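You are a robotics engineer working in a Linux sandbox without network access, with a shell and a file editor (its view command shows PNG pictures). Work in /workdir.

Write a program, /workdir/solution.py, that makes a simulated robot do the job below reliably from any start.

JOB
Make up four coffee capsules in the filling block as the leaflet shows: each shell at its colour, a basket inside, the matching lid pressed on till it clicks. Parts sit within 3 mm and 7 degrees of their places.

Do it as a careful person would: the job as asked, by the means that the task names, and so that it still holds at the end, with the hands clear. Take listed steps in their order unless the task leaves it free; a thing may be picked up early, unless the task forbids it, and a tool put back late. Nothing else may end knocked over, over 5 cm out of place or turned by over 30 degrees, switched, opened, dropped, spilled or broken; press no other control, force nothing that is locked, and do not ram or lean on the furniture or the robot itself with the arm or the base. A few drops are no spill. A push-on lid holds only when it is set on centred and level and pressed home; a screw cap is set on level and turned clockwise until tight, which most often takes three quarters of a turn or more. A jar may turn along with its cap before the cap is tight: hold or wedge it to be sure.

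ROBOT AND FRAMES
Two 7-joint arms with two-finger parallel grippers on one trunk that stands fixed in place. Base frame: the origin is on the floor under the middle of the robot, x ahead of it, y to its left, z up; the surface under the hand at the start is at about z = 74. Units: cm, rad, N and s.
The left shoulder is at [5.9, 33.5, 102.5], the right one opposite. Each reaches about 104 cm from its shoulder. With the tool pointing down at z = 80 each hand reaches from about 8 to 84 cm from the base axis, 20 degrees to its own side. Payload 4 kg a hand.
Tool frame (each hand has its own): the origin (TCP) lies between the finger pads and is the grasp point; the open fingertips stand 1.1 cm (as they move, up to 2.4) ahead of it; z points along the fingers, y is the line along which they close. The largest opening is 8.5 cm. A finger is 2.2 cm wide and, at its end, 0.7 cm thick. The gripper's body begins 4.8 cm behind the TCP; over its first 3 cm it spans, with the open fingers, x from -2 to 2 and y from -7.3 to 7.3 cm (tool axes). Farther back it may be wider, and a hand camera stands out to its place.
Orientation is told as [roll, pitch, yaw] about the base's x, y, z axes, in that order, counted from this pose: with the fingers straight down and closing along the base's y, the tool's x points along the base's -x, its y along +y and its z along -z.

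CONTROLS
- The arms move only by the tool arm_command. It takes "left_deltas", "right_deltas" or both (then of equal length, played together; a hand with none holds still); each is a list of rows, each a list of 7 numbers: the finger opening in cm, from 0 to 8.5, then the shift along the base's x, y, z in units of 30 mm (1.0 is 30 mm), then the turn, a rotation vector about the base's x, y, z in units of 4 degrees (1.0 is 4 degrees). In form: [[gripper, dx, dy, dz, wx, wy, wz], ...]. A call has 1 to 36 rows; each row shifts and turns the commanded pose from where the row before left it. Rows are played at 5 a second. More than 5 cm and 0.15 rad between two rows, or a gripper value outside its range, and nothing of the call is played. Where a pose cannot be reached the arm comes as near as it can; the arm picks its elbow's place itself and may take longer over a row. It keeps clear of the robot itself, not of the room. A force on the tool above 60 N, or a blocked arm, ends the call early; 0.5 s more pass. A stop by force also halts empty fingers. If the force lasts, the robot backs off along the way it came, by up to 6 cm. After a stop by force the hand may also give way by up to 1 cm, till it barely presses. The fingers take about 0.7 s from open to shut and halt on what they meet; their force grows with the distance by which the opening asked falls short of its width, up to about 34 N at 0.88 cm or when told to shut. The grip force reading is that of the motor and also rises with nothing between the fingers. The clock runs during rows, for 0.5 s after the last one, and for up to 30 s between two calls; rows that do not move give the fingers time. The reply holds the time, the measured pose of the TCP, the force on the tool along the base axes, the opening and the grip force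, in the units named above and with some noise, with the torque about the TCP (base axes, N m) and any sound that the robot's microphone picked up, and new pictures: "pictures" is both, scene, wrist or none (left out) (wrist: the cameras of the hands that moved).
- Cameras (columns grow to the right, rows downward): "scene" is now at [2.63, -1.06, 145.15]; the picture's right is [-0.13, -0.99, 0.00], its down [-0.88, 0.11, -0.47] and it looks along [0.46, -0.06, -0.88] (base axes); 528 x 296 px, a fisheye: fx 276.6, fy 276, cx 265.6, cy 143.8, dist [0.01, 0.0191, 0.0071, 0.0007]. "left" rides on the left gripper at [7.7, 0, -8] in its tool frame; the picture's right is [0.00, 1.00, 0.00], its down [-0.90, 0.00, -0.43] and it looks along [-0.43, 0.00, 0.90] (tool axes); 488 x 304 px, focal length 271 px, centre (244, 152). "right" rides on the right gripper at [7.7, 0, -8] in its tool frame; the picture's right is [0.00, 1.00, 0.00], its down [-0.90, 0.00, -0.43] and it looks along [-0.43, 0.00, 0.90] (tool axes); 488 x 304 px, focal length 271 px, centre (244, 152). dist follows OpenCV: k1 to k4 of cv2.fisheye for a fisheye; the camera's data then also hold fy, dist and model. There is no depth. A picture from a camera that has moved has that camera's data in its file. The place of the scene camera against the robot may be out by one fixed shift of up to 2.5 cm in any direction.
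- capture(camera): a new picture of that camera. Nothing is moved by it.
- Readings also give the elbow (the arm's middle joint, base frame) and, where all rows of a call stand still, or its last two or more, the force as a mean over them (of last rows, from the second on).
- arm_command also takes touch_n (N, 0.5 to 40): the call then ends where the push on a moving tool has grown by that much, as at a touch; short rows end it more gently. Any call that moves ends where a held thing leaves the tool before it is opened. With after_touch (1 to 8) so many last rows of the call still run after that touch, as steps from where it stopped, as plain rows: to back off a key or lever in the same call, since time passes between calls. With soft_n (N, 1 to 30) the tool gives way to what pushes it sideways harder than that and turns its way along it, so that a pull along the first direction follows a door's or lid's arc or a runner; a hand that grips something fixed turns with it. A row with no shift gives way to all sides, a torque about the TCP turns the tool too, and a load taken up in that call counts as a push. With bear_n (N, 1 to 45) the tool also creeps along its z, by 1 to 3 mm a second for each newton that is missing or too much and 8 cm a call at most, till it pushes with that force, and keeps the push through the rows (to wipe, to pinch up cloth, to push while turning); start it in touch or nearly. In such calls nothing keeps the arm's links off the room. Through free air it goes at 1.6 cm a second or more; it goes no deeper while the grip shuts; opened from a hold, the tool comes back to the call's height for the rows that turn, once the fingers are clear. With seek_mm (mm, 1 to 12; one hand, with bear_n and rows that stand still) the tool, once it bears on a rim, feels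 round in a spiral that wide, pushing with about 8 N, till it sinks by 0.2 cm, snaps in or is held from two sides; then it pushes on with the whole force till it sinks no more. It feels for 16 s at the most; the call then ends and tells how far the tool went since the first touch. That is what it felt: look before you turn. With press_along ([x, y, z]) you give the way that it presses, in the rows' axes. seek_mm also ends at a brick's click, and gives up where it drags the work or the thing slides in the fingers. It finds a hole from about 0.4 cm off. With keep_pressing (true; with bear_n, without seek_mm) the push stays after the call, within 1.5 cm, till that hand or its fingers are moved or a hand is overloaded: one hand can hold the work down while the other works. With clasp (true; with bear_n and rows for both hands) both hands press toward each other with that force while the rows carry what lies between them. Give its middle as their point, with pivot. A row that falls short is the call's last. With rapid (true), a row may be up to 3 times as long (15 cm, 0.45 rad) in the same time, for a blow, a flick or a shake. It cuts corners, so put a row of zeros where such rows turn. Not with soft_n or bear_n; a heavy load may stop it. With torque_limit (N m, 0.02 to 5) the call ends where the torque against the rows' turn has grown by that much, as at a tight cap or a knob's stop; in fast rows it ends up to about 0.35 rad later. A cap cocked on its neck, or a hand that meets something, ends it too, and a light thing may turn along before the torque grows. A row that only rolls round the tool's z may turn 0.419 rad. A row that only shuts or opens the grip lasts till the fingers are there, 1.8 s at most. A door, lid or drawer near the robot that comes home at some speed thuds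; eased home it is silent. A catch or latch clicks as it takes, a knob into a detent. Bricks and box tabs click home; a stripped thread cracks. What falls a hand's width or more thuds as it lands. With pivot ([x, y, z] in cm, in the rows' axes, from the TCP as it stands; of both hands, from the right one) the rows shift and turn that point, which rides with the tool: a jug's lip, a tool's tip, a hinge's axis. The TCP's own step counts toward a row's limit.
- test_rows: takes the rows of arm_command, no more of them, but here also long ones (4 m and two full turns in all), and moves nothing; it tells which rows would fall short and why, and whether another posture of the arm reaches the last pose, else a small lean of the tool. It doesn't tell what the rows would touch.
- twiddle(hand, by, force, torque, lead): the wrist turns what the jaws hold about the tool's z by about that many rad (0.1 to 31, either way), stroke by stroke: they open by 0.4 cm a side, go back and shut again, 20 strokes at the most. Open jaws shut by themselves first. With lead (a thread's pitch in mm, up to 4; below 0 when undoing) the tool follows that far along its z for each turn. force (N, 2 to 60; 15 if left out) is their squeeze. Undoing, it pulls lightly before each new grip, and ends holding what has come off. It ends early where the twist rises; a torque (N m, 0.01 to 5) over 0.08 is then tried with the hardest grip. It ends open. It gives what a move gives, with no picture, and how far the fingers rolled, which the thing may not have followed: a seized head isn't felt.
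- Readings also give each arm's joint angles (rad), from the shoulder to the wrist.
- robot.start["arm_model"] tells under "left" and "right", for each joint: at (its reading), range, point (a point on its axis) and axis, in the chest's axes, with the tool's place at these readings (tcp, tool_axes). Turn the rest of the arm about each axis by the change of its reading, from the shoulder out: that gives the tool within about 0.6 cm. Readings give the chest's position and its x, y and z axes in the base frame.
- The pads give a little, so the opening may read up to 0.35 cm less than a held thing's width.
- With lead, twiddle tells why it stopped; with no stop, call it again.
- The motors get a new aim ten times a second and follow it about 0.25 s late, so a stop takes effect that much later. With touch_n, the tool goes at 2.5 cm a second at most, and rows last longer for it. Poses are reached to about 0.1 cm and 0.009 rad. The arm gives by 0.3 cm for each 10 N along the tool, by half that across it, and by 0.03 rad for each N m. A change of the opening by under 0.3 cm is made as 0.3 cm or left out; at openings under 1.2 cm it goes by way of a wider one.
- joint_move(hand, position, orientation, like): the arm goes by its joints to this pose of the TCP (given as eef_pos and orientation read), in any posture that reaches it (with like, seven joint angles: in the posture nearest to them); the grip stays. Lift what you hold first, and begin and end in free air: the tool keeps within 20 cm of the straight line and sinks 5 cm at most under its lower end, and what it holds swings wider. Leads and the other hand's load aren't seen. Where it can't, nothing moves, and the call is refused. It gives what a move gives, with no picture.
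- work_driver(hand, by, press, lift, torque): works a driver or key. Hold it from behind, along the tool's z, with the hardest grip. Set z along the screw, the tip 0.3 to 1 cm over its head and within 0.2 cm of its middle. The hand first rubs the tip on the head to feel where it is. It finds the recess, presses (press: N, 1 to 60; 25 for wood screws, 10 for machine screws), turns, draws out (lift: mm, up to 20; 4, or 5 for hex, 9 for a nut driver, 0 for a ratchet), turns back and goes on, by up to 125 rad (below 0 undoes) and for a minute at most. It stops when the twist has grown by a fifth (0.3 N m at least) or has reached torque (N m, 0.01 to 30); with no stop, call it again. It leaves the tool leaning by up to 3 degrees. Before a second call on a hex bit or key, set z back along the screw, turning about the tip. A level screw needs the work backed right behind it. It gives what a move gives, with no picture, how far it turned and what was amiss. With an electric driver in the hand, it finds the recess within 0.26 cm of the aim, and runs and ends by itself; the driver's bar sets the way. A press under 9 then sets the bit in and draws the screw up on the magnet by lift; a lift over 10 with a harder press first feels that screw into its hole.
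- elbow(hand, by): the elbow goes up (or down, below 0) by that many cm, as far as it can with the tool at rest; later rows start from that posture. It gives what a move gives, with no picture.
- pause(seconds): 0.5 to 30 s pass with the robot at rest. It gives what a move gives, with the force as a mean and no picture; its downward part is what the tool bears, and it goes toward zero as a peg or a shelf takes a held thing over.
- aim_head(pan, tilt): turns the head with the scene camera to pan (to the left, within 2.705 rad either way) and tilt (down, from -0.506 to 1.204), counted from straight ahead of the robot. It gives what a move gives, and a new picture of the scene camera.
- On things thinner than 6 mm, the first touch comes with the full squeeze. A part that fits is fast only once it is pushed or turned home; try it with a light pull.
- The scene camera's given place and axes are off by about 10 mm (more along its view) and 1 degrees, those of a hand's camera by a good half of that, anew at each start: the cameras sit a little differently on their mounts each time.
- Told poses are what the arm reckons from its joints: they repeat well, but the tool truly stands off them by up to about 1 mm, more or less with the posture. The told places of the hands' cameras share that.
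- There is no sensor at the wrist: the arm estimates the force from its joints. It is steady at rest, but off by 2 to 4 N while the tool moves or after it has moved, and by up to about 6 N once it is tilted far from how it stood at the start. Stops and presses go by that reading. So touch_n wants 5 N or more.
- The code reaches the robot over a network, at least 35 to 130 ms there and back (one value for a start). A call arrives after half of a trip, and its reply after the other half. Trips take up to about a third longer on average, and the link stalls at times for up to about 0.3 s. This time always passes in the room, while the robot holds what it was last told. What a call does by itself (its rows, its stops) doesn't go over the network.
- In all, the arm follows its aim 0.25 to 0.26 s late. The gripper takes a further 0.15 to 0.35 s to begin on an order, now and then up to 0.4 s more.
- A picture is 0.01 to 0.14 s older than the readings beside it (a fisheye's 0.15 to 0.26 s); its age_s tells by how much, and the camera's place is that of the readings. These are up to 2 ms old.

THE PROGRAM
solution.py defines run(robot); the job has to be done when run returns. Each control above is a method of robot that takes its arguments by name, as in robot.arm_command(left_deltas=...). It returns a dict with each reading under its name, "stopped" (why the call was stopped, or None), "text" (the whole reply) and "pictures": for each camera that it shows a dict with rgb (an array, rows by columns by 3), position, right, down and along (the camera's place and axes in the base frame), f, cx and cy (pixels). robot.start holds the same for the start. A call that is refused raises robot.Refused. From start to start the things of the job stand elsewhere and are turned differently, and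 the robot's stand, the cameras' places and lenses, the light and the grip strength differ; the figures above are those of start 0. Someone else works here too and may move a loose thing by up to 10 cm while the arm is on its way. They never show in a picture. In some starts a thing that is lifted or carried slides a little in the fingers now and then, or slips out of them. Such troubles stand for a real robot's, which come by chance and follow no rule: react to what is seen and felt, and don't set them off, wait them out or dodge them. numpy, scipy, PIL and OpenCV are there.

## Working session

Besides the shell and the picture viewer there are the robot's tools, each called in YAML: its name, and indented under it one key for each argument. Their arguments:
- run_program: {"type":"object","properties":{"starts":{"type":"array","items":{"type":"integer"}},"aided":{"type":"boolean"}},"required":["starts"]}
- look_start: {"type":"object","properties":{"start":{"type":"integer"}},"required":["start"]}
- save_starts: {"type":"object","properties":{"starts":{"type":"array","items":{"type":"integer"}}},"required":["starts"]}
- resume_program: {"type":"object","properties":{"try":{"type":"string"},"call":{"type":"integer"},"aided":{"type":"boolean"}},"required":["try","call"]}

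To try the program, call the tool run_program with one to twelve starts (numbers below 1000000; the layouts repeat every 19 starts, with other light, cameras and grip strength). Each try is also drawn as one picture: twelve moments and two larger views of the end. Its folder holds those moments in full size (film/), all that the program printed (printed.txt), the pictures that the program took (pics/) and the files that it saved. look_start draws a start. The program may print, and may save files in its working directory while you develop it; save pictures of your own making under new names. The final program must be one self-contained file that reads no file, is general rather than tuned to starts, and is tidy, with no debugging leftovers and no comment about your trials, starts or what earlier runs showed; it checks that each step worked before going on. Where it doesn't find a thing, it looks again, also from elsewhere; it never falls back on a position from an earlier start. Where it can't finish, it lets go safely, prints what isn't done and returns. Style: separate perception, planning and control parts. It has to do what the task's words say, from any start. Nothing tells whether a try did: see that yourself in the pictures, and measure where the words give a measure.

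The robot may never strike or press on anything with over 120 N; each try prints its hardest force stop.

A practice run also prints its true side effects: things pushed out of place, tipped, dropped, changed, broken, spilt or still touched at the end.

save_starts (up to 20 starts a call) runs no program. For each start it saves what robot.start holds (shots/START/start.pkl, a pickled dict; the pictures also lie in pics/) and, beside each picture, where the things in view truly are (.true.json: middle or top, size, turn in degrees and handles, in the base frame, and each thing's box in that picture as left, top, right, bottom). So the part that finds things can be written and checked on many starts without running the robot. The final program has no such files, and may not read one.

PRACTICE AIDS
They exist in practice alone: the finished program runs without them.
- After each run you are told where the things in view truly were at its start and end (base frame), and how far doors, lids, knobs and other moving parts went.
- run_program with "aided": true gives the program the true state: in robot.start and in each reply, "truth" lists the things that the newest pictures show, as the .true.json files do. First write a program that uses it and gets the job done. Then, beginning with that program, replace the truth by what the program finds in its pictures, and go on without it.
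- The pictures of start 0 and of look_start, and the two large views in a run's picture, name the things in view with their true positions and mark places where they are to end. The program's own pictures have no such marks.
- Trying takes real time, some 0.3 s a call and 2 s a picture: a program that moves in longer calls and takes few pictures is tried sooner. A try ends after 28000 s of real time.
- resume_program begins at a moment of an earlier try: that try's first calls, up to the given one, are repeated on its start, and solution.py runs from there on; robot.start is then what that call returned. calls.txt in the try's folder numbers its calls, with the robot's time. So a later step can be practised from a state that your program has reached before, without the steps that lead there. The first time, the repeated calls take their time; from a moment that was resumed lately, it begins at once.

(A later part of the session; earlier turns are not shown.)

```bash
cd /workdir && cat src/parts/0_model.py src/parts/1_perception.py
```

```text
"""Make up four coffee capsules in the filling block: shells, then baskets, then lids.

Lengths are in cm, angles in rad, forces in N and places in the robot's base frame.
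The file has five parts: the things, perception, planning, control and the job itself.
"""
import contextlib
import itertools
from dataclasses import dataclass, field, replace

import cv2
import numpy as np
from scipy.optimize import least_squares
from scipy.spatial.transform import Rotation

# ======================================================================================
# The things
# ======================================================================================

UP = np.array([0.0, 0.0, 1.0])
TABLE_Z = 74.0
LEAFLET_X = 80.0    # the leaflet stands at the back of the table; what shows beyond this is printed on it
COLOURS = ("red", "yellow", "green", "blue")


@dataclass(frozen=True)
class Kind:
    """One of the three round parts of a capsule."""

    name: str
    outline: tuple          # (radius, height) corners, from the foot up
    mark: float             # radius of the dark disc that shows in its top
    seat: float             # height of its foot over the table once it is in place
    mouth: float            # height over the table at which it meets what takes it
    grasp_depth: float      # how far below its top the fingertips reach when it stands
    waist: float            # how far from its foot the fingers take it when it lies
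    pinch: float            # by how much less than its width the fingers are asked to open
    lying_tilt: float       # of its axis when it lies on its side

    @property
    def radius(self):
        return max(radius for radius, _ in self.outline)

    @property
    def height(self):
        return self.outline[-1][1]


SHELL = Kind("shell", ((1.78, 0.0), (2.1, 2.87), (2.54, 2.87), (2.54, 3.05), (2.2, 3.05), (2.2, 3.6)),
             mark=2.0, seat=1.6, mouth=3.4, grasp_depth=1.6, waist=2.9, pinch=0.48, lying_tilt=1.31)
BASKET = Kind("basket", ((1.52, 0.0), (1.93, 3.45), (1.93, 4.32)),
              mark=1.76, seat=1.9, mouth=5.2, grasp_depth=0.9, waist=3.1, pinch=0.46, lying_tilt=1.46)
LID = Kind("lid", ((2.55, 0.0), (2.5, 1.9), (2.4, 2.0)),
           mark=0.6, seat=4.65, mouth=6.2, grasp_depth=1.5, waist=1.0, pinch=1.3, lying_tilt=1.59)
KINDS = (SHELL, BASKET, LID)    # in the leaflet's order


@dataclass(frozen=True, eq=False)
class Part:
    """A part, by the middle of its foot and its axis. A basket has the colour of its coffee."""

    kind: Kind
    colour: str
    foot: np.ndarray
    axis: np.ndarray = field(default_factory=UP.copy)
    sunk: bool = False  # it sits in a pocket, so that only its upper end shows
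    score: float = 0.0  # how well it fitted the picture, from 0 to 1

    @property
    def top(self):
        return self.foot + self.kind.height * self.axis

    @property
    def middle(self):
        return (self.foot + self.top) / 2

    @property
    def tilt(self):
        return np.arccos(np.clip(self.axis[2], -1, 1))

    @property
    def upright(self):
        return self.tilt < 0.5

    @property
    def lying(self):
        return abs(self.tilt - np.pi / 2) < 1.0

    @property
    def inverted(self):
        return not self.lying and self.axis[2] < 0

    @property
    def heading(self):
        """The level direction in which the top of a lying part points."""
        return np.arctan2(self.axis[1], self.axis[0])

    @property
    def frame(self):
        return Rotation.from_euler("yz", [self.tilt, self.heading]).as_matrix()

    @property
    def z_range(self):
        """The heights of its lowest and its highest point."""
        radii, heights = np.array(self.kind.outline).T
        centres, spreads = self.foot[2] + heights * self.axis[2], radii * np.sin(self.tilt)
        return min(centres - spreads), max(centres + spreads)

    def endwise(self, closing):
        """Whether fingers that close along this line take it by its ends."""
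        return abs(self.axis @ closing) > 0.7

    def width(self, closing):
        """How wide it is where fingers that close along this line take it."""
        radii, heights = np.array(self.kind.outline).T
        if self.endwise(closing):
            return self.kind.height + 0.5
        return 2 * (np.interp(self.kind.height / 2, heights, radii) if self.inverted else self.kind.radius)

    def shifted(self, by):
        return replace(self, foot=self.foot + by)

    def centred_on(self, place):
        return self.shifted((place - self.middle) * [1, 1, 0])

    def turned(self, rotation_vector):
        axis = Rotation.from_rotvec(rotation_vector).apply(self.axis)
        return replace(self, foot=self.middle - self.kind.height / 2 * axis, axis=axis)

    def resting_on(self, z):
        return self.shifted((z - self.z_range[0]) * UP)

    def is_like(self, other):
        return self.kind is other.kind and self.colour == other.colour


@dataclass(frozen=True, eq=False)
class Block:
    """The filling block: a row of four coloured dots, each beside a pocket."""

    middle: np.ndarray  # of the row of dots, on the top face
    heading: float      # of that row, such that the pockets lie to its left
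    colours: tuple      # of the dots, along the heading
    doubt: float = 3.0  # by how much its place may be off

    HEIGHT, LENGTH, WIDTH = 3.4, 31.0, 9.0
    PITCH, DOT_RADIUS, POCKET_RADIUS = 7.5, 0.65, 2.15
    DOT_TO_POCKET, DOT_TO_CENTRE = 3.55, 3.25

    @property
    def along(self):
        return direction(self.heading)

    @property
    def across(self):
        return np.cross(UP, self.along)

    @property
    def centre(self):
        return self.middle + self.DOT_TO_CENTRE * self.across

    def dot(self, colour):
        return self.middle + (self.colours.index(colour) - 1.5) * self.PITCH * self.along

    def pocket(self, colour):
        return self.dot(colour) + self.DOT_TO_POCKET * self.across

    def seated(self, kind, colour):
        """The part of this kind as it belongs in the pocket of this colour."""
        foot = self.pocket(colour) + (kind.seat - self.HEIGHT) * UP
        return Part(kind, "brown" if kind is BASKET else colour, foot, sunk=True)

    def from_pockets(self, point):
        return min(span(point, self.pocket(colour)) for colour in self.colours)

    def outside(self, points):
        """How far points lie outside the block as seen from above; below 0 is inside."""
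        offset = points - self.centre
        return np.maximum(abs(offset @ self.along) - self.LENGTH / 2, abs(offset @ self.across) - self.WIDTH / 2)


@dataclass
class Scene:
    """What is known of the table: the block, the parts as last seen, and where a hand has met trouble."""

    block: Block
    parts: list = field(default_factory=list)
    shunned: list = field(default_factory=list)

    def others(self, part):
        return [other for other in self.parts if span(other.middle, part.middle) > 2.5]

    def forget(self, part):
        self.parts = self.others(part)

    def note(self, seen):
        for part in seen:
            self.parts = [other for other in self.others(part) if part.kind is BASKET or not other.is_like(part)]
        self.parts += seen

    def candidates(self, goal):
        """The known parts that could serve for a goal: upright ones first, then the nearest."""
        homes = [self.block.seated(goal.kind, colour) for colour in COLOURS]
        taken = [home.foot for home in homes if home.is_like(goal) and span(home.foot, goal.foot) > 1]
        free = [part for part in self.parts
                if part.is_like(goal) and not (part.sunk and any(span(part.foot, home) < 1.5 for home in taken))]
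        return sorted(free, key=lambda part: (0, span(part.foot, goal.foot)) if part.upright else (1, -part.score))


def span(a, b):
    """The level distance between two places."""
    return np.hypot(a[..., 0] - b[..., 0], a[..., 1] - b[..., 1])


def direction(angle):
    return np.stack([np.cos(angle), np.sin(angle), np.zeros_like(angle)], axis=-1)


def circle(centre, radius):
    return centre + radius * direction(np.linspace(0, 2 * np.pi, 48, endpoint=False))


def fingertip(opening):
    """How far the fingertips stand ahead of the TCP."""
    return np.interp(opening, [0.0, 3.85, 5.0, 6.5, 8.5], [2.35, 2.21, 2.04, 1.72, 1.05])


def tool_axes(orientation):
    return Rotation.from_euler("xyz", orientation).as_matrix() @ np.diag([-1.0, 1.0, -1.0])


# ======================================================================================
# Perception
# ======================================================================================

HUES = {"red": (-30, 10), "brown": (8, 36), "yellow": (34, 72), "green": (80, 180), "blue": (198, 255)}
SATURATIONS = (0.18, 0.32, 0.46, 0.6, 0.75)     # at which patches are cut out
VIVID, DULL = 0.42, 0.3                         # the least saturation of a part's colour and of coffee
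FAIR_FIT, GOOD_FIT = 0.5, 0.6                   # scores that confirm a part and that find one
FINE_FIT, CLEAN_FIT = 0.75, 0.9                 # scores that tell its tilt and its height


class Camera:
    """A pinhole camera as the robot tells it, corrected by how it sits on its mount."""

    def __init__(self, picture, mount):
        left, _, right = np.linalg.svd(np.column_stack([picture[key] for key in ("right", "down", "along")]))
        told = left @ right
        self.position = np.asarray(picture["position"]) + told @ mount[:3]
        self.axes = told @ Rotation.from_rotvec(mount[3:]).as_matrix()
        self.focal = picture["f"]
        self.centre = np.array([picture["cx"], picture["cy"]])

    def project(self, points):
        local = (points - self.position) @ self.axes
        return self.centre + self.focal * local[..., :2] / np.maximum(local[..., 2:], 0.5)

    def on_level(self, pixel, z):
        ray = self.axes @ np.append((pixel - self.centre) / self.focal, 1.0)
        return self.position + ray * (z - self.position[2]) / min(ray[2], -0.05)

    def scale(self, point):
        """Pixels for each cm at that place."""
        return self.focal / max((point - self.position) @ self.axes[:, 2], 0.5)


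class View(Camera):
    """One picture of a hand's camera, with a mask of where it has a clear sight."""

    def __init__(self, reply, side, mount):
        self.picture = reply["pictures"][side]
        super().__init__(self.picture, mount)
        self.light = cv2.GaussianBlur((self.picture["rgb"].astype(np.float32) / 255) ** 2.2, (0, 0), 0.7)
        rgb = self.light ** (1 / 2.2)
        self.lab = cv2.cvtColor(rgb, cv2.COLOR_RGB2Lab)
        self.hsv = cv2.cvtColor(rgb, cv2.COLOR_RGB2HSV)
        self.clear = np.zeros(rgb.shape[:2], np.uint8)
        self.clear[3:-3, 3:-3] = 1
        self._hide_fingers(reply, side)

    def _hide_fingers(self, reply, side):
        tcp, axes = np.array(reply[f"{side}_eef_pos"]), tool_axes(reply[f"{side}_orientation"])
        gap = reply[f"{side}_finger_gap"]
        inner, tip = gap / 2 - 0.1, fingertip(gap) + 0.1
        pad = [(inner, tip), (inner + 0.9, tip), (inner + 1.7, tip - 4.0), (inner, tip - 4.0)]
        link = [(inner, tip - 3.4), (inner + 2.6, tip - 3.4), (7.5, -6.0), (1.0, -6.0)]
        for sign, (corners, half) in itertools.product((-1, 1), ((pad, 1.2), (link, 1.9))):
            self.hide(tcp + np.array([(x, sign * y, z) for y, z in corners for x in (-half, half)]) @ axes.T)

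    def hide(self, points):
        """Mask what lies behind the hull of these points."""
        hull = cv2.convexHull(np.round(self.project(points)).astype(np.int32))
        cv2.fillConvexPoly(self.clear, hull, 0)

    def sample(self, image, points):
        pixels = self.project(points).astype(np.float32)[None]
        return cv2.remap(image, pixels[..., 0], pixels[..., 1], cv2.INTER_NEAREST)[0]

    def sees(self, points):
        return self.sample(self.clear, points) > 0

    def blobs(self, colour):
        """Middle and area of each patch of this colour, cut out at several saturations."""
        hued = is_hue(self.hsv, colour) & (self.hsv[..., 2] > 0.05)
        return [blob for saturation in SATURATIONS for blob in self._patches(hued & (self.hsv[..., 1] > saturation))]

    def pale_blobs(self):
        """Middle and area of each patch that is warmer in tone than its surroundings."""
        warmth = np.clip(4 * self.lab[..., 2] + 128, 0, 255).astype(np.uint8)
        excess = (warmth.astype(int) - cv2.medianBlur(warmth, 121)) / 4
        return [blob for level in (2.5, 4, 6, 9) for blob in self._patches(excess > level)]

    def _patches(self, mask):
        mask = cv2.morphologyEx(mask.astype(np.uint8) & self.clear, cv2.MORPH_OPEN, np.ones((3, 3), np.uint8))
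        for contour in cv2.findContours(mask, cv2.RETR_EXTERNAL, cv2.CHAIN_APPROX_SIMPLE)[0]:
            moments = cv2.moments(cv2.convexHull(contour))
            if moments["m00"] > 8:
                yield np.array([moments["m10"], moments["m01"]]) / moments["m00"], moments["m00"]

    def edges(self, pixels, normals, reach):
        """How far along each normal the clearest edge within reach lies, and its strength."""
        steps = np.arange(-np.ceil(reach) - 1.5, np.ceil(reach) + 1.6, 0.5)
        grid = (pixels[:, None] + steps[:, None] * normals[:, None]).astype(np.float32)
        light, lab = (cv2.remap(image, grid[..., 0], grid[..., 1], cv2.INTER_LINEAR, borderMode=cv2.BORDER_REPLICATE)
                      for image in (self.light, self.lab))
        slope = np.linalg.norm(light[:, 4:] - light[:, :-4], axis=2)
        peaks = (slope[:, 1:-1] >= slope[:, :-2]) & (slope[:, 1:-1] >= slope[:, 2:])
        strength = peaks * np.linalg.norm((lab[:, 5:-1] - lab[:, 1:-5]) * [0.6, 1.0, 1.0], axis=2)
        steps = steps[3:-3]
        rows, best = np.arange(len(pixels)), (strength / (1 + (steps / reach) ** 2)).argmax(axis=1)
        before, peak, after = (slope[rows, best + step] for step in range(3))
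        between = np.clip(0.5 * (before - after) / np.minimum(before - 2 * peak + after, -1e-9), -1, 1)
        return steps[best] + 0.5 * between, strength[rows, best]


def is_hue(hsv, colour):
    """Which pixels have the hue of this colour. A bluish light turns brown toward red as it pales it."""
    low, high = HUES[colour]
    if colour == "brown":
        low = low - 40 * np.maximum(0.85 - hsv[..., 1], 0.0)
    return (hsv[..., 0] - low) % 360 < high - low


def has_colour(view, points, colour):
    """Whether most of those of the points that are in sight show this colour."""
    hsv = view.sample(view.hsv, points)[view.sees(points)]
    return len(hsv) > 0 and np.mean(is_hue(hsv, colour) & (hsv[:, 1] > (DULL if colour == "brown" else VIVID))) > 0.6


def ring(radius, height):
    """Points round an edge that circles the z axis, each with the direction in which it runs."""
    outward = circle(0.0, 1.0)
    return np.stack([radius * outward + height * UP, np.cross(UP, outward)], axis=1)


def flanks(eye, lower, upper):
    """Points, each with its direction, on the two lines along which a cone about z turns out of sight."""
< truncated lines 357-361 >
...share * (b - a), (b - a) / np.linalg.norm(b - a))
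             for a, b in ends for share in np.linspace(0.15, 0.85, round(3 * (z1 - z0)))]
    return np.reshape(edges, (-1, 2, 3))


def on_silhouette(eye, kind, points):
    """Which points of a part (eye and points in its own frame) stand against the background."""
    radii, heights = np.array(kind.outline).T
    rays = (points - eye) / np.linalg.norm(points - eye, axis=1, keepdims=True)
    probes = points[:, None] + rays[:, None] * np.arange(-5, 5, 0.08)[:, None]
    within = abs(probes[..., 2] - kind.height / 2) < kind.height / 2 - 0.03
    widths = np.interp(probes[..., 2], heights, radii) * within
    return np.all(np.hypot(probes[..., 0], probes[..., 1]) > widths - 0.04, axis=1)


def visible_edges(view, part):
    """The edges of a part that a picture can show, counted from its middle, and how many are its mark's."""
    kind, frame = part.kind, part.frame
    eye = (view.position - part.foot) @ frame
    mark = ring(kind.mark, kind.height)
    if eye[2] < kind.height + 0.3 * np.linalg.norm(eye):
        mark = mark[:0]
    elif kind is SHELL:
        mark = mark[mark[:, 0, :2] @ eye[:2] >= 0]
    walls = [(lower, upper) for lower, upper in zip(kind.outline, kind.outline[1:]) if upper[1] - lower[1] > 0.8]
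    outline = np.vstack([ring(*corner) for corner in kind.outline] + [flanks(eye, *wall) for wall in walls])
    points, runs = outline[:, 0], outline[:, 1]
    shown = np.linalg.norm(np.cross(runs, points - eye), axis=1) > 0.3 * np.linalg.norm(eye)
    shown &= np.linalg.norm(points[:, None] - mark[:, 0], axis=2).min(axis=1, initial=np.inf) > 0.3
    shown &= points[:, 2] > (kind.mouth - kind.seat if part.sunk else -1)
    foot_in_sight = (points[shown, 2] == 0) & (eye[2] < -0.5 * np.linalg.norm(eye))
    shown[shown] = foot_in_sight | on_silhouette(eye, kind, points[shown])
    return (np.vstack([mark, outline[shown]]) - [kind.height / 2 * UP, np.zeros(3)]) @ frame.T, len(mark)


def fit_edges(view, place, edges, slack, play, hinge=None, grain=0.05):
    """Move a rigid set of edge points about a place till they lie on edges of the picture.

    They may be off by slack sideways, their height is known to within play, and they may turn about hinge.
    Gives the shift, the turn, which points are in clear sight and which found their edge to within grain.
    """
    hinge = np.zeros(3) if hinge is None else hinge
    scale = view.scale(place)
    tolerance = max(0.85, grain * scale)
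    stiffness = np.diag([0.01, 0.01, (4 * tolerance / play) ** 2, 1.0])
    motion = np.zeros(4)
    for reach in np.maximum(np.array([slack, slack, slack / 2, slack / 4, 0.12, 0.12]) * scale, 2.5):
        arms, runs = np.swapaxes(edges @ Rotation.from_rotvec(motion[3] * hinge).as_matrix().T, 0, 1)
        points = place + motion[:3] + arms
        seen = view.sees(points)
        if seen.sum() < 10:
            return motion[:3], motion[3] * hinge, seen, np.zeros_like(seen)
        pixels = view.project(points)
        along, *flows = ((view.project(points + 0.01 * way) - pixels) / 0.01
                         for way in (runs, *np.eye(3), np.cross(hinge, arms)))
        normals = along[:, ::-1] * [1, -1] / np.linalg.norm(along, axis=1, keepdims=True)
        slopes = np.column_stack([(flow * normals).sum(axis=1) for flow in flows])
        misses, strength = view.edges(pixels, normals, reach)
        usable, step = seen & (strength > 2.0), np.zeros(4)
        for width in np.geomspace(reach, 0.6 * tolerance, 6):
            weighted = slopes.T * usable / (1 + ((misses - slopes @ step) / width) ** 2)
            step = np.linalg.solve(weighted @ slopes + stiffness, weighted @ misses - stiffness @ motion)
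        motion += step
    return motion[:3], motion[3] * hinge, seen, usable & (abs(misses - slopes @ step) < tolerance)


def share_matched(seen, matched):
    return matched.sum() / max(seen.sum(), 0.6 * len(seen)) if len(seen) else 1.0


def measure_disc(view, centre, radius, slack, in_sight=0.8):
    """The centre of a level disc near the given one, and how well it fits (0 to 1) if enough of it is in sight."""
    shift, _, seen, matched = fit_edges(view, centre, ring(radius, 0.0), slack, play=20.0)
    if not 0.75 < view.scale(centre + shift) / view.scale(centre) < 1.25 or seen.mean() < in_sight:
        return centre, 0.0
    return view.on_level(view.project(centre + shift), centre[2]), share_matched(seen, matched)


def fit_part(view, guess, slack=0.6, play=0.1, hinge=None):
    """A part of this shape fitted to the edges near the guess, with its score."""
    edges, marks = visible_edges(view, guess)
    shift, turn, seen, matched = fit_edges(view, guess.middle, edges, slack, play, hinge, 0.05 if guess.upright else 0.09)
    score = share_matched(seen, matched)
    if guess.kind is LID:
        score = min(score, share_matched(seen[:marks], matched[:marks]) + 0.15)
    return replace(guess.shifted(shift).turned(turn), score=score)


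def is_genuine(view, part):
    """Whether the picture shows the part's colour where it should. A lid's top may glare, so its wall counts too."""
    if not part.upright:
        body = circle(part.middle, 0.8)
        if part.kind is BASKET:
            hsv = view.sample(view.hsv, body)
            return np.mean(is_hue(hsv, part.colour) | (hsv[:, 1] < VIVID)) > 0.6
        return has_colour(view, body, part.colour)
    if has_colour(view, circle(part.top, 1.3), part.colour):
        return True
    wall = circle(part.middle, part.kind.radius)
    return part.kind is LID and has_colour(view, wall[np.argsort(span(wall, view.position))[:14]], part.colour)


def measure_part(view, guess, play=0.1):
    """A part near the guess that rests as the guess does; it has no score unless its colour is right."""
    hinge = UP if guess.lying else None
    part = fit_part(view, guess, play=play, hinge=hinge)
    if guess.lying:
        part = fit_part(view, part, slack=0.3, play=play, hinge=hinge)
    return part if is_genuine(view, part) else replace(part, score=0.0)


def measure_held(view, guess, closing_axis):
    """A part between the fingers, which may have slid there or swung about the line that they close along.

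    Glints on a rim can look like either, so each has to fit clearly better than the plainer account.
    """
    part = fit_part(view, guess, play=0.05)
    slid = fit_part(view, fit_part(view, guess, play=0.5), slack=0.2, play=0.5)
    if slid.score > min(part.score + 0.12, CLEAN_FIT):
        part = slid
    swings = [fit_part(view, guess.turned(angle * closing_axis), play=0.5, hinge=closing_axis)
              for angle in (-0.2, 0.0, 0.2)]
    swung = fit_part(view, max(swings, key=lambda each: each.score), slack=0.2, play=0.5, hinge=closing_axis)
    if swung.score > max(slid.score + 0.05, FINE_FIT) and swung.axis @ guess.axis < np.cos(0.05):
        part = swung
    return part


def in_place(view, goal):
    """The part as the picture shows it at its goal, or None if it is not there."""
    part = measure_part(view, goal, play=0.2)
    return part if part.score > FAIR_FIT and span(part.foot, goal.foot) < 0.6 else None


def resting_places(view, pixel, kind, colour, height, block):
    """The ways in which a part could stand if its axis, at this height, shows at this pixel."""
    on_table, on_block, seated = (view.on_level(pixel, TABLE_Z + z + height) - height * UP
                                  for z in (0.0, block.HEIGHT, kind.seat))
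    if block.outside(on_table) > 1.0:
        yield Part(kind, colour, on_table)
    if block.outside(on_block) < 0.5 and block.from_pockets(on_block) > block.POCKET_RADIUS:
        yield Part(kind, colour, on_block)
    if block.from_pockets(seated) < 1.2:
        yield Part(kind, colour, seated, sunk=True)


def guess_upright(view, block):
    """Upright parts that could account for the picture's patches of colour."""
    guesses = []
    for colour in HUES:
        sought = [(BASKET, BASKET.mark, BASKET.height)] if colour == "brown" else \
            [(SHELL, SHELL.radius, 0.75 * SHELL.height), (LID, LID.radius, 0.5 * LID.height)]
        for (pixel, area), (kind, radius, height) in itertools.product(view.blobs(colour), sought):
            for guess in resting_places(view, pixel, kind, colour, height, block):
                size = area / (np.pi * (radius * view.scale(guess.foot + height * UP)) ** 2)
                known = any(other.is_like(guess) and np.linalg.norm(other.foot - guess.foot) < 0.3 for other in guesses)
                if 0.4 < size < 1.9 and not known:
                    guesses.append(guess)
    return guesses


def guess_fallen(view, like, block):
    """Parts like this one, fallen over on the table, that could account for patches of the picture."""
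    kind, places = like.kind, []
    for pixel, area in view.pale_blobs() if kind is BASKET else view.blobs(like.colour):
        place = view.on_level(pixel, TABLE_Z + kind.height / 2)
        size = area / (2 * kind.radius * kind.height * view.scale(place) ** 2)
        in_sight = view.sees(circle(place, 2.5)).mean() > 0.8
        known = any(span(place, other) < 0.5 for other in places)
        if 0.4 < size < 2.6 and in_sight and block.outside(place) > 1 and not known:
            places.append(place)
    guesses = []
    for place, tilt in itertools.product(places, (kind.lying_tilt, np.pi)):
        for heading in np.linspace(0, 2 * np.pi, 12 if tilt < 3 else 1, endpoint=False):
            axis = np.sin(tilt) * direction(heading) + np.cos(tilt) * UP
            guess = Part(kind, like.colour, place, axis).resting_on(TABLE_Z)
            guesses.append(guess.centred_on(view.on_level(view.project(place), guess.middle[2])))
    return guesses


def find_parts(view, scene, fallen=None):
    """The parts that the picture shows: those that were known, upright ones, and fallen ones like the given part."""
    guesses = [part for part in scene.parts if view.sees(part.top[None])[0]] + guess_upright(view, scene.block)
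    guesses += guess_fallen(view, fallen, scene.block) if fallen else []
    fits, parts = [measure_part(view, guess) for guess in guesses if guess.middle[0] < LEAFLET_X], []
    for part in sorted(fits, key=lambda part: -part.score - 0.1 * part.upright):
        pixel, scale = view.project(part.middle), view.scale(part.middle)
        taken = any(span(view.project(other.middle), pixel) < 2 * scale or span(other.middle, part.middle) < 2.5
                    for other in parts)
        if part.score > GOOD_FIT and not taken:
            parts.append(part)
    return parts


def find_dots(view, z):
    """Colour and centre of each disc at this height that looks like one of the block's dots."""
    dots = []
    for colour in COLOURS:
        for pixel, area in view.blobs(colour):
            guess = view.on_level(pixel, z)
            size = area / (np.pi * (Block.DOT_RADIUS * view.scale(guess)) ** 2)
            if 0.25 < size < 2.2 and all(span(guess, other) > 0.6 for hue, other in dots if hue == colour):
                centre, score = measure_disc(view, guess, Block.DOT_RADIUS, 0.3)
                if score > GOOD_FIT:
                    dots.append((colour, centre))
    return dots


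def matching_dots(dots, block, within):
    """For each of the block's colours the nearest of these dots, if there is one near where it is expected."""
    ranked = sorted(dots, key=lambda dot: -span(dot[1], block.dot(dot[0])))
    return {colour: centre for colour, centre in ranked if span(centre, block.dot(colour)) < within}


def find_block(view, colours=None):
    """The block, if the picture shows it: by its dots if their order is known, else by dots and pockets."""
    dots = find_dots(view, TABLE_Z + Block.HEIGHT)
    orders = [colours] if colours else itertools.permutations(COLOURS)
    found = []
    for order, ((one, first), (other, last)) in itertools.product(orders, itertools.permutations(dots, 2)):
        steps = order.index(other) - order.index(one)
        if steps < 2 or abs(span(first, last) / (steps * Block.PITCH) - 1) > 0.1:
            continue
        middle = first + (1.5 - order.index(one)) * (last - first) / steps
        block = Block(middle, np.arctan2(last[1] - first[1], last[0] - first[0]), order)
        if len(matching_dots(dots, block, within=0.8)) >= (3 if colours else 4):
            pockets = sum(measure_disc(view, block.pocket(colour), Block.POCKET_RADIUS, 0.6)[1] for colour in order)
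            if colours or pockets > 1.5:
                found.append((pockets, block))
    return max(found, key=lambda entry: entry[0], default=(0.0, None))[1]


def sight_dots(view, block):
    """Colour and pixel of each of the block's dots that the picture shows."""
    dots = matching_dots(find_dots(view, block.middle[2]), block, within=3.0)
    return [(colour, view.project(centre)) for colour, centre in dots.items()]


def block_offset(view, block):
    """The little by which the picture shows the block off its place; None if it does not show it there."""
    dots = matching_dots(find_dots(view, block.middle[2]), block, within=0.5)
    return np.median([centre - block.dot(colour) for colour, centre in dots.items()], axis=0) if dots else None


def block_in_place(view, block, held):
    """Whether the picture shows, past a held part, a dot, a pocket or a seated part where the block should have it."""
    def shows(colour):
        centre, score = measure_disc(view, block.pocket(colour), Block.POCKET_RADIUS, 0.4, in_sight=0.3)
        empty = score > FAIR_FIT and span(centre, block.pocket(colour)) < 0.4
        return empty or any(in_place(view, block.seated(kind, colour)) for kind in KINDS)

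    view.hide(np.vstack([circle(held.foot + height * UP, radius) for radius, height in held.kind.outline]))
    return block_offset(view, block) is not None or any(shows(colour) for colour in COLOURS)


def calibrate(sightings, block):
    """How a camera sits on its mount and where the block is, from dots seen from several poses.

    sightings holds (picture, [(colour, pixel), ...]). Gives mount, block and the misfit in pixels.
    """
    def misses(values):
        placed = replace(block, middle=values[6:9], heading=values[9])
        cameras = [(Camera(picture, values[:6]), dots) for picture, dots in sightings]
        return np.ravel([camera.project(placed.dot(colour)) - pixel
                         for camera, dots in cameras for colour, pixel in dots])

    def residuals(values):
        doubts = np.r_[[0.6] * 3, [0.012] * 3, block.doubt, block.doubt, 0.02, block.doubt / 10]
        return np.r_[misses(values) / 0.3, (values - beliefs) / doubts]

    beliefs = np.r_[np.zeros(6), block.middle, block.heading]
    values = least_squares(residuals, beliefs, loss="soft_l1").x
    placed = replace(block, middle=values[6:9], heading=values[9], doubt=0.1)
    return values[:6], placed, np.percentile(abs(misses(values)), 80)
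```

```bash
cd /workdir && cat src/parts/2_planning.py src/parts/3_control.py
```

```text
# ======================================================================================
# Planning
# ======================================================================================

OUTWARD = {"left": 1, "right": -1}
SHOULDERS = {side: np.array([5.9, 33.5 * sign, 102.5]) for side, sign in OUTWARD.items()}
UPPER_ARM, FOREARM, WRIST_TO_TCP = 42.1, 31.4, 30.95
ARM_REACH = (27.0, 72.0)            # from the shoulder to the wrist
TURNS = np.arange(0.3, 3.5, 0.1)    # of the hand, outward from the arm's bearing
SIDEWAYS = (1.0, 2.1)               # the turns at which the hand can lean far both ways
LEANS = (0.0, 0.1, 0.2, 0.3, -0.1, -0.2)
FAR_LEANS = (0.6, -0.97)            # as far as the camera and the gripper's body stay off the table
CARRY_HEIGHT = 7.5                  # of a carried part's foot over the table
LOOK_HEIGHT = 12.0                  # of the TCP over the table, for close looks and for travel


@dataclass(frozen=True, eq=False)
class Pose:
    """A place of the TCP, with the hand turned by yaw and its fingers tipped forward by lean."""

    position: np.ndarray
    yaw: float
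    lean: float = 0.0

    @property
    def axes(self):
        return Rotation.from_euler("yz", [-self.lean, self.yaw]).as_matrix() @ np.diag([-1.0, 1.0, -1.0])

    def shifted(self, by):
        return replace(self, position=self.position + by)

    def at_height(self, z):
        return self.shifted((z - self.position[2]) * UP)


@dataclass(frozen=True, eq=False)
class Plan:
    """Which hand moves a part, and its poses where it takes the part and where it lets go."""

    side: str
    pick: Pose
    place: Pose


def bearing(side, point):
    return np.arctan2(point[1] - SHOULDERS[side][1], point[0] - SHOULDERS[side][0])


def yaw_at(side, point, turn):
    return bearing(side, point) + OUTWARD[side] * turn


def turn_at(side, point, yaw):
    return OUTWARD[side] * (yaw - bearing(side, point))


def nearest_angle(angle, near, period=2 * np.pi):
    return angle + period * np.round((near - angle) / period)


def shoulder_to_wrist(side, pose):
    return pose.position - WRIST_TO_TCP * pose.axes[:, 2] - SHOULDERS[side]


def in_reach(side, pose):
    """Whether the arm reaches a pose without stretching out, folding up or swinging back over its shoulder."""
    arm = shoulder_to_wrist(side, pose)
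    return ARM_REACH[0] < np.linalg.norm(arm) < ARM_REACH[1] and np.linalg.norm(arm - UPPER_ARM * UP) > FOREARM


def easy_pose(side, place, height, turn=0.3, lean=0.0):
    """A pose at this height over the table and at this place, or as near to it as the arm reaches."""
    outward = direction(bearing(side, place))
    pose = Pose(np.append(place[:2], TABLE_Z + height), yaw_at(side, place, turn), lean)
    nearby = (pose.shifted(by * outward) for by in sorted(range(-50, 30, 2), key=abs))
    return next((each for each in nearby if in_reach(side, each)), pose)


def parking_pose(side):
    return easy_pose(side, [36.0, 48.0 * OUTWARD[side]], 26)


def lookouts(side):
    """High poses that between them show this hand's side of the table, starting at its middle."""
    places = [(40, 4), (38, 24), (56, 24), (56, 42), (28, 40), (24, 12), (56, 4)]
    return [easy_pose(side, [x, y * OUTWARD[side]], 36) for x, y in places]


def lookout_over(side, place):
    """A pose that shows the table for a good hand's width round this place."""
    return easy_pose(side, place - 4 * direction(bearing(side, place)), 26)


def calibration_poses(side, block):
    """Poses over the block, turned and raised so that they tell the camera's mount from the block's place."""
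    views = [(0, 22, 0.5, 0.0), (-7, 10, 0.4, 0.0), (7, 12, 0.4, 0.3), (0, 18, 1.4, 0.0),
             (0, 22, 2.3, 0.0), (0, 20, 3.2, 0.0), (4, 11, 3.2, 0.0)]
    return [easy_pose(side, block.middle + along * block.along, *rest) for along, *rest in views]


def approach_opening(part, pose):
    return part.width(pose.axes[:, 1]) + 1.4


def grasp_pose(part, yaw, lean):
    kind, pose = part.kind, Pose(part.middle, yaw, lean)
    _, closing, forward = pose.axes.T
    if part.lying:
        tips = (kind.waist - kind.height / 2) * np.cross(closing, np.cross(part.axis, closing)) + 0.8 * forward
    elif part.inverted:
        tips = 0.2 * UP
    else:
        tips = (kind.height / 2 - kind.grasp_depth + 0.8 * abs(np.sin(lean))) * UP
    return pose.shifted(tips - fingertip(part.width(closing)) * forward)


def pressing_pose(lid, yaw, lean):
    """The pose in which the lowest edge of the shut fingertips meets the middle of a lid."""
    tips = Pose(lid.top, yaw, lean)
    return tips.shifted(-tips.axes @ [1.1 * np.sign(lean), 0.0, fingertip(0.0)])


def hand_points(opening):
    """Points on the fingers, the gripper's body, its camera and the wrist, in the tool frame."""
    half, tip = opening / 2, fingertip(opening)
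    section = [(half, tip), (half + 0.8, tip), (half + 1.2, tip - 2.0), (half + 2.4, tip - 3.7),
               (7.3, -4.8), (0.0, -4.8)]
    gripper = [(x, sign * y, z) for y, z in section for x in (-1.1, 0.0, 1.1) for sign in (-1, 1)]
    camera = list(itertools.product((5.0, 7.5, 10.0), (-2.5, 0.0, 2.5), (-6.0,)))
    wrist = list(itertools.product((-4.0, 4.0), (-3.0, 0.0, 3.0), (-9.0, -13.0)))
    return np.array(gripper + camera + wrist)


def clearance(pose, part, scene):
    """The least gap between the open hand at a part and whatever else stands there or may stand there."""
    block, points = scene.block, pose.position + hand_points(approach_opening(part, pose)) @ pose.axes.T
    capsules = [block.seated(LID, colour) for colour in COLOURS]
    gaps = [np.maximum(span(points, other.middle) - other.kind.radius - 0.6 * other.lying,
                       points[:, 2] - other.z_range[1])
            for other in scene.parts + capsules if span(other.middle, part.middle) > 2.5]
    if block.outside(part.middle) > 0:
        gaps.append(np.maximum(block.outside(points), points[:, 2] - block.middle[2]))
    leaflet_foot = max(part.middle[0], block.centre[0] + 12) + part.kind.radius + 2
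    gaps.append(leaflet_foot + 0.3 * (points[:, 2] - TABLE_Z) - points[:, 0])
    return np.min(gaps)


def grasp_cost(side, pose, part, scene):
    """How awkward it is for a hand to be at a part in this pose; infinite where it is not to be tried."""
    troubles = sum(hand == side and span(other.position, pose.position) < 4 and abs(other.yaw - pose.yaw) < 0.35
                   for hand, other in scene.shunned)
    if troubles > 1 or not (in_reach(side, pose) and in_reach(side, pose.at_height(TABLE_Z + LOOK_HEIGHT))):
        return np.inf
    crowding = max(0.0, 0.8 - clearance(pose, part, scene))
    twist = abs(turn_at(side, part.middle, pose.yaw) - 0.5)
    stretch = np.linalg.norm(shoulder_to_wrist(side, pose))
    return 8 * crowding + 4 * part.endwise(pose.axes[:, 1]) + 2 * troubles + 0.5 * twist + 0.03 * stretch


def best_grasp(side, lean, part, scene):
    """Cost and pose of the best way for this hand to hold a part where it is."""
    yaws = yaw_at(side, part.middle, TURNS)
    if part.lying:
        square = nearest_angle(part.heading, yaws, np.pi / 2)
        yaws = square[abs(square - yaws) <= 0.05]
    poses = [grasp_pose(part, yaw, lean) for yaw in yaws]
    return min(((grasp_cost(side, pose, part, scene), pose) for pose in poses), key=lambda option: option[0])


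def refined_grasp(plan, part, scene):
    """The planned grasp, suited to the part and its neighbours as they are seen from close by."""
    if part.upright:
        cost, pose = best_grasp(plan.side, plan.pick.lean, part, scene)
        if np.isfinite(cost):
            return pose
    yaw = nearest_angle(part.heading, plan.pick.yaw, np.pi / 2) if part.lying else plan.pick.yaw
    return grasp_pose(part, yaw, plan.pick.lean)


def cheapest(options):
    """Of pairs of cost and plan, the plan that costs least; None if none will do."""
    cost, plan = min(options, key=lambda option: option[0], default=(np.inf, None))
    return plan if np.isfinite(cost) else None


def plan_transfer(part, goal, scene):
    """The best plan to take a part to a goal with one lean, so that it does not tilt; None if there is none."""
    options = []
    for side, lean in itertools.product(OUTWARD, LEANS):
        (pick_cost, pick), (place_cost, place) = (best_grasp(side, lean, end, scene) for end in (part, goal))
        options.append((pick_cost + place_cost + 6 * abs(lean), Plan(side, pick, place)))
    return cheapest(options)


def plan_righting(part, scene):
    """A plan to swing a fallen part a quarter turn toward upright on the spot; None if it lies badly for that."""
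    swing, options = min(part.tilt, np.pi / 2), []
    for side, (first, last) in itertools.product(OUTWARD, itertools.permutations(FAR_LEANS)):
        yaw = yaw_at(side, part.middle, np.mean(SIDEWAYS))
        if part.lying:
            yaw = nearest_angle(part.heading + np.pi * (first > last), yaw)
        pick = grasp_pose(part, yaw, first * swing / abs(first - last))
        place = replace(pick, lean=last * swing / abs(first - last))
        if SIDEWAYS[0] < turn_at(side, part.middle, yaw) < SIDEWAYS[1] and clearance(pick, part, scene) > 0.5:
            cost = sum(grasp_cost(side, pose, part, scene) for pose in (pick, place))
            options.append((cost if clearance(place, part, scene) > 0.5 else np.inf, Plan(side, pick, place)))
    return cheapest(options)


def route(start, end, block):
    """Places on the way that lead a carried part round the block and into it from a long side."""
    if block.outside(start) < 0 or block.outside(end) > 0:
        return []
    lane = block.WIDTH / 2 + 3.5
    sideways = (start - block.centre) @ block.across
    edge = block.centre + np.copysign(lane, sideways) * block.across
    abreast = [edge + ((place - edge) @ block.along) * block.along for place in (start, end)]
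    return abreast if abs(sideways) < lane - 2 and span(*abreast) > 4 else abreast[1:]


def free_spot(side, near, scene):
    """A place on the bare table before the block, with room for this hand to lean both ways there."""
    def room(point):
        gaps = [span(point, other.middle) - other.kind.radius for other in scene.parts]
        return min(gaps + [scene.block.outside(point)])

    def worth(spot):
        reach = 11 * direction(yaw_at(side, spot, np.mean(SIDEWAYS)))
        troubles = sum(span(pose.position, spot) < 5 for _, pose in scene.shunned)
        space = min(room(spot) - 3, room(spot + reach), room(spot - reach), 7.0)
        return space - 0.04 * span(spot, near) - 3 * troubles

    grid = itertools.product(range(35, 50, 2), range(0, 33, 2))
    return max((np.array([x, y * OUTWARD[side], TABLE_Z]) for x, y in grid), key=worth)


def resting_yaw(side, spot, part, yaw):
    """The yaw at which to put down a part that is held at this yaw: such that one that lies can be righted there."""
    if not part.lying:
        return yaw_at(side, spot, 0.5)
    wanted = yaw + yaw_at(side, spot, np.mean(SIDEWAYS)) - part.heading
    return nearest_angle(wanted, yaw_at(side, spot, np.mean(TURNS)), np.pi)


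# ======================================================================================
# Control
# ======================================================================================

ROW_SHIFT, ROW_TURN = 3.0, np.radians(4)
FREE_STEP, CARRY_STEP, FINE_STEP, TURN_STEP = 3.0, 1.3, 0.3, 0.12   # for each row
MOST_ROWS = 24      # so that one call turns a hand by less than half a turn
TOUCH_FORCE = 6.0
ENDWISE_PINCH = 1.5
EASY_JOINTS = [-0.5, 0.5, -1.1, 1.5, 0.5, 1.4, 2.45]


class Setback(Exception):
    """A step did not work as meant; it may well work when begun afresh."""


class Hand:
    """One arm with its gripper and camera, and the part that it holds."""

    def __init__(self, robot, side):
        self.robot, self.side = robot, side
        self.mount = np.zeros(6)    # how the camera's shift and turn differ from what the robot tells
        self.opening = 8.5          # as asked of the fingers
        self.yaw = 0.0              # as last read, counted on beyond half a turn
        self.load = None            # the held part, in the tool frame
        self.clicked = False        # a click was heard while this hand worked
        self.read(robot.start)

    # ---- readings

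    @property
    def gap(self):
        return self.reply[f"{self.side}_finger_gap"]

    @property
    def position(self):
        return np.array(self.reply[f"{self.side}_eef_pos"])

    @property
    def axes(self):
        return tool_axes(self.reply[f"{self.side}_orientation"])

    @property
    def pose(self):
        return Pose(self.position, self.yaw, np.arcsin(-self.axes[2, 0]))

    @property
    def twisted(self):
        """Whether the upper arm has swung back over the shoulder, where the joints soon run out."""
        return self.reply[f"{self.side}_joint angles"][1] < 0

    def read(self, reply):
        self.reply = reply
        self.yaw = nearest_angle(np.arctan2(-self.axes[0, 1], self.axes[1, 1]), self.yaw)
        sounds = [line for line in reply["text"].splitlines() if line.startswith("heard")]
        self.clicked |= any("snap" in sound or "click" in sound for sound in sounds)

    def call(self, control, **arguments):
        try:
            self.read(control(**arguments))
        except self.robot.Refused as refusal:
            raise Setback(f"the robot refused: {refusal}") from refusal

    def look(self):
        self.play(np.zeros((1, 6)), pictures="wrist")
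        return View(self.reply, self.side, self.mount)

    # ---- moves

    def play(self, rows, **options):
        """Play rows of shifts and turns, until something stops them."""
        for batch in np.array_split(rows, np.ceil(len(rows) / MOST_ROWS)):
            deltas = [[float(value) for value in (self.opening, *row)] for row in batch]
            self.call(self.robot.arm_command, **{f"{self.side}_deltas": deltas}, **options)
            if self.reply["stopped"]:
                return

    def move(self, pose, step, **options):
        """Go straight from where the hand is to a pose, until something stops it."""
        start, end = (np.r_[each.position, each.yaw, each.lean] for each in (self.pose, pose))
        count = max(np.linalg.norm((end - start)[:3]) / step, np.linalg.norm((end - start)[3:]) / TURN_STEP, 1)
        poses = [Pose(values[:3], *values[3:]) for values in np.linspace(start, end, int(np.ceil(count)) + 1)]
        frames = Rotation.from_matrix([self.axes] + [each.axes for each in poses[1:]])
        shifts = np.diff([each.position for each in poses], axis=0)
        self.play(np.c_[shifts / ROW_SHIFT, (frames[1:] * frames[:-1].inv()).as_rotvec() / ROW_TURN], **options)

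    def go(self, pose):
        """Go to a pose through free air, and make sure of being there with the load, if any."""
        for _ in range(3):
            self.move(pose, CARRY_STEP if self.load else FREE_STEP)
            self.check_load()
            turn = Rotation.from_matrix(pose.axes @ self.axes.T).magnitude()
            if np.linalg.norm(self.position - pose.position) < 0.4 and turn < 0.025:
                return
            if self.reply["stopped"] and "left the tool" not in self.reply["stopped"]:
                break
        raise Setback(f"the {self.side} hand did not get to {np.round(pose.position)}")

    def lower(self, pose):
        """Go gently to a pose until something is touched; gives the height that is left."""
        self.move(pose, FINE_STEP, touch_n=TOUCH_FORCE)
        return self.position[2] - pose.position[2]

    def rise(self, z):
        if self.position[2] < z - 0.5:
            self.go(self.pose.at_height(z))

    def press_down(self, force):
        self.play(np.zeros((8, 6)), bear_n=force, press_along=[0, 0, -1])

    def unfold(self):
        """Bring the arm from whatever posture it has into one with room in all joints."""
        pose = {"position": [44.0, 28.0 * OUTWARD[self.side], TABLE_Z + 34],
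                "orientation": [0.0, -self.pose.lean if self.load else 0.0, 0.0]}
        with contextlib.suppress(Setback):
            self.move(self.pose.at_height(max(self.position[2], TABLE_Z + 22)), CARRY_STEP)
            if self.position[2] > TABLE_Z + 16:
                self.call(self.robot.joint_move, hand=self.side, like=EASY_JOINTS, **pose)
                self.yaw = nearest_angle(self.yaw, 0.0)

    # ---- the fingers and their load

    def set_opening(self, opening):
        self.opening = opening
        self.play(np.zeros((3, 6)))

    def grip(self, part):
        closing = self.axes[:, 1]
        self.set_opening(part.width(closing) - (ENDWISE_PINCH if part.endwise(closing) else part.kind.pinch))
        self.note_load(part.shifted(((self.position - part.middle) @ closing) * closing))
        self.check_load()

    def release(self):
        width, self.load = self.held.width(self.axes[:, 1]), None
        self.set_opening(width + 1.0)

    def note_load(self, part):
        self.load = Part(part.kind, part.colour, (part.foot - self.position) @ self.axes, part.axis @ self.axes)

    def check_load(self):
        if self.load and self.gap < self.opening + 0.15:
            name, self.load = self.load.kind.name, None
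            raise Setback(f"the {name} is not between the fingers")

    @property
    def held(self):
        """The held part where it is now."""
        return replace(self.load, foot=self.position + self.axes @ self.load.foot, axis=self.axes @ self.load.axis)

    def pose_holding(self, middle, yaw, lean=None):
        """The pose that has the held part's middle at this place; with no lean given, the part is upright."""
        pose = Pose(middle, yaw, np.arctan2(-self.load.axis[0], -self.load.axis[2]) if lean is None else lean)
        return pose.shifted(-pose.axes @ self.load.middle)
```

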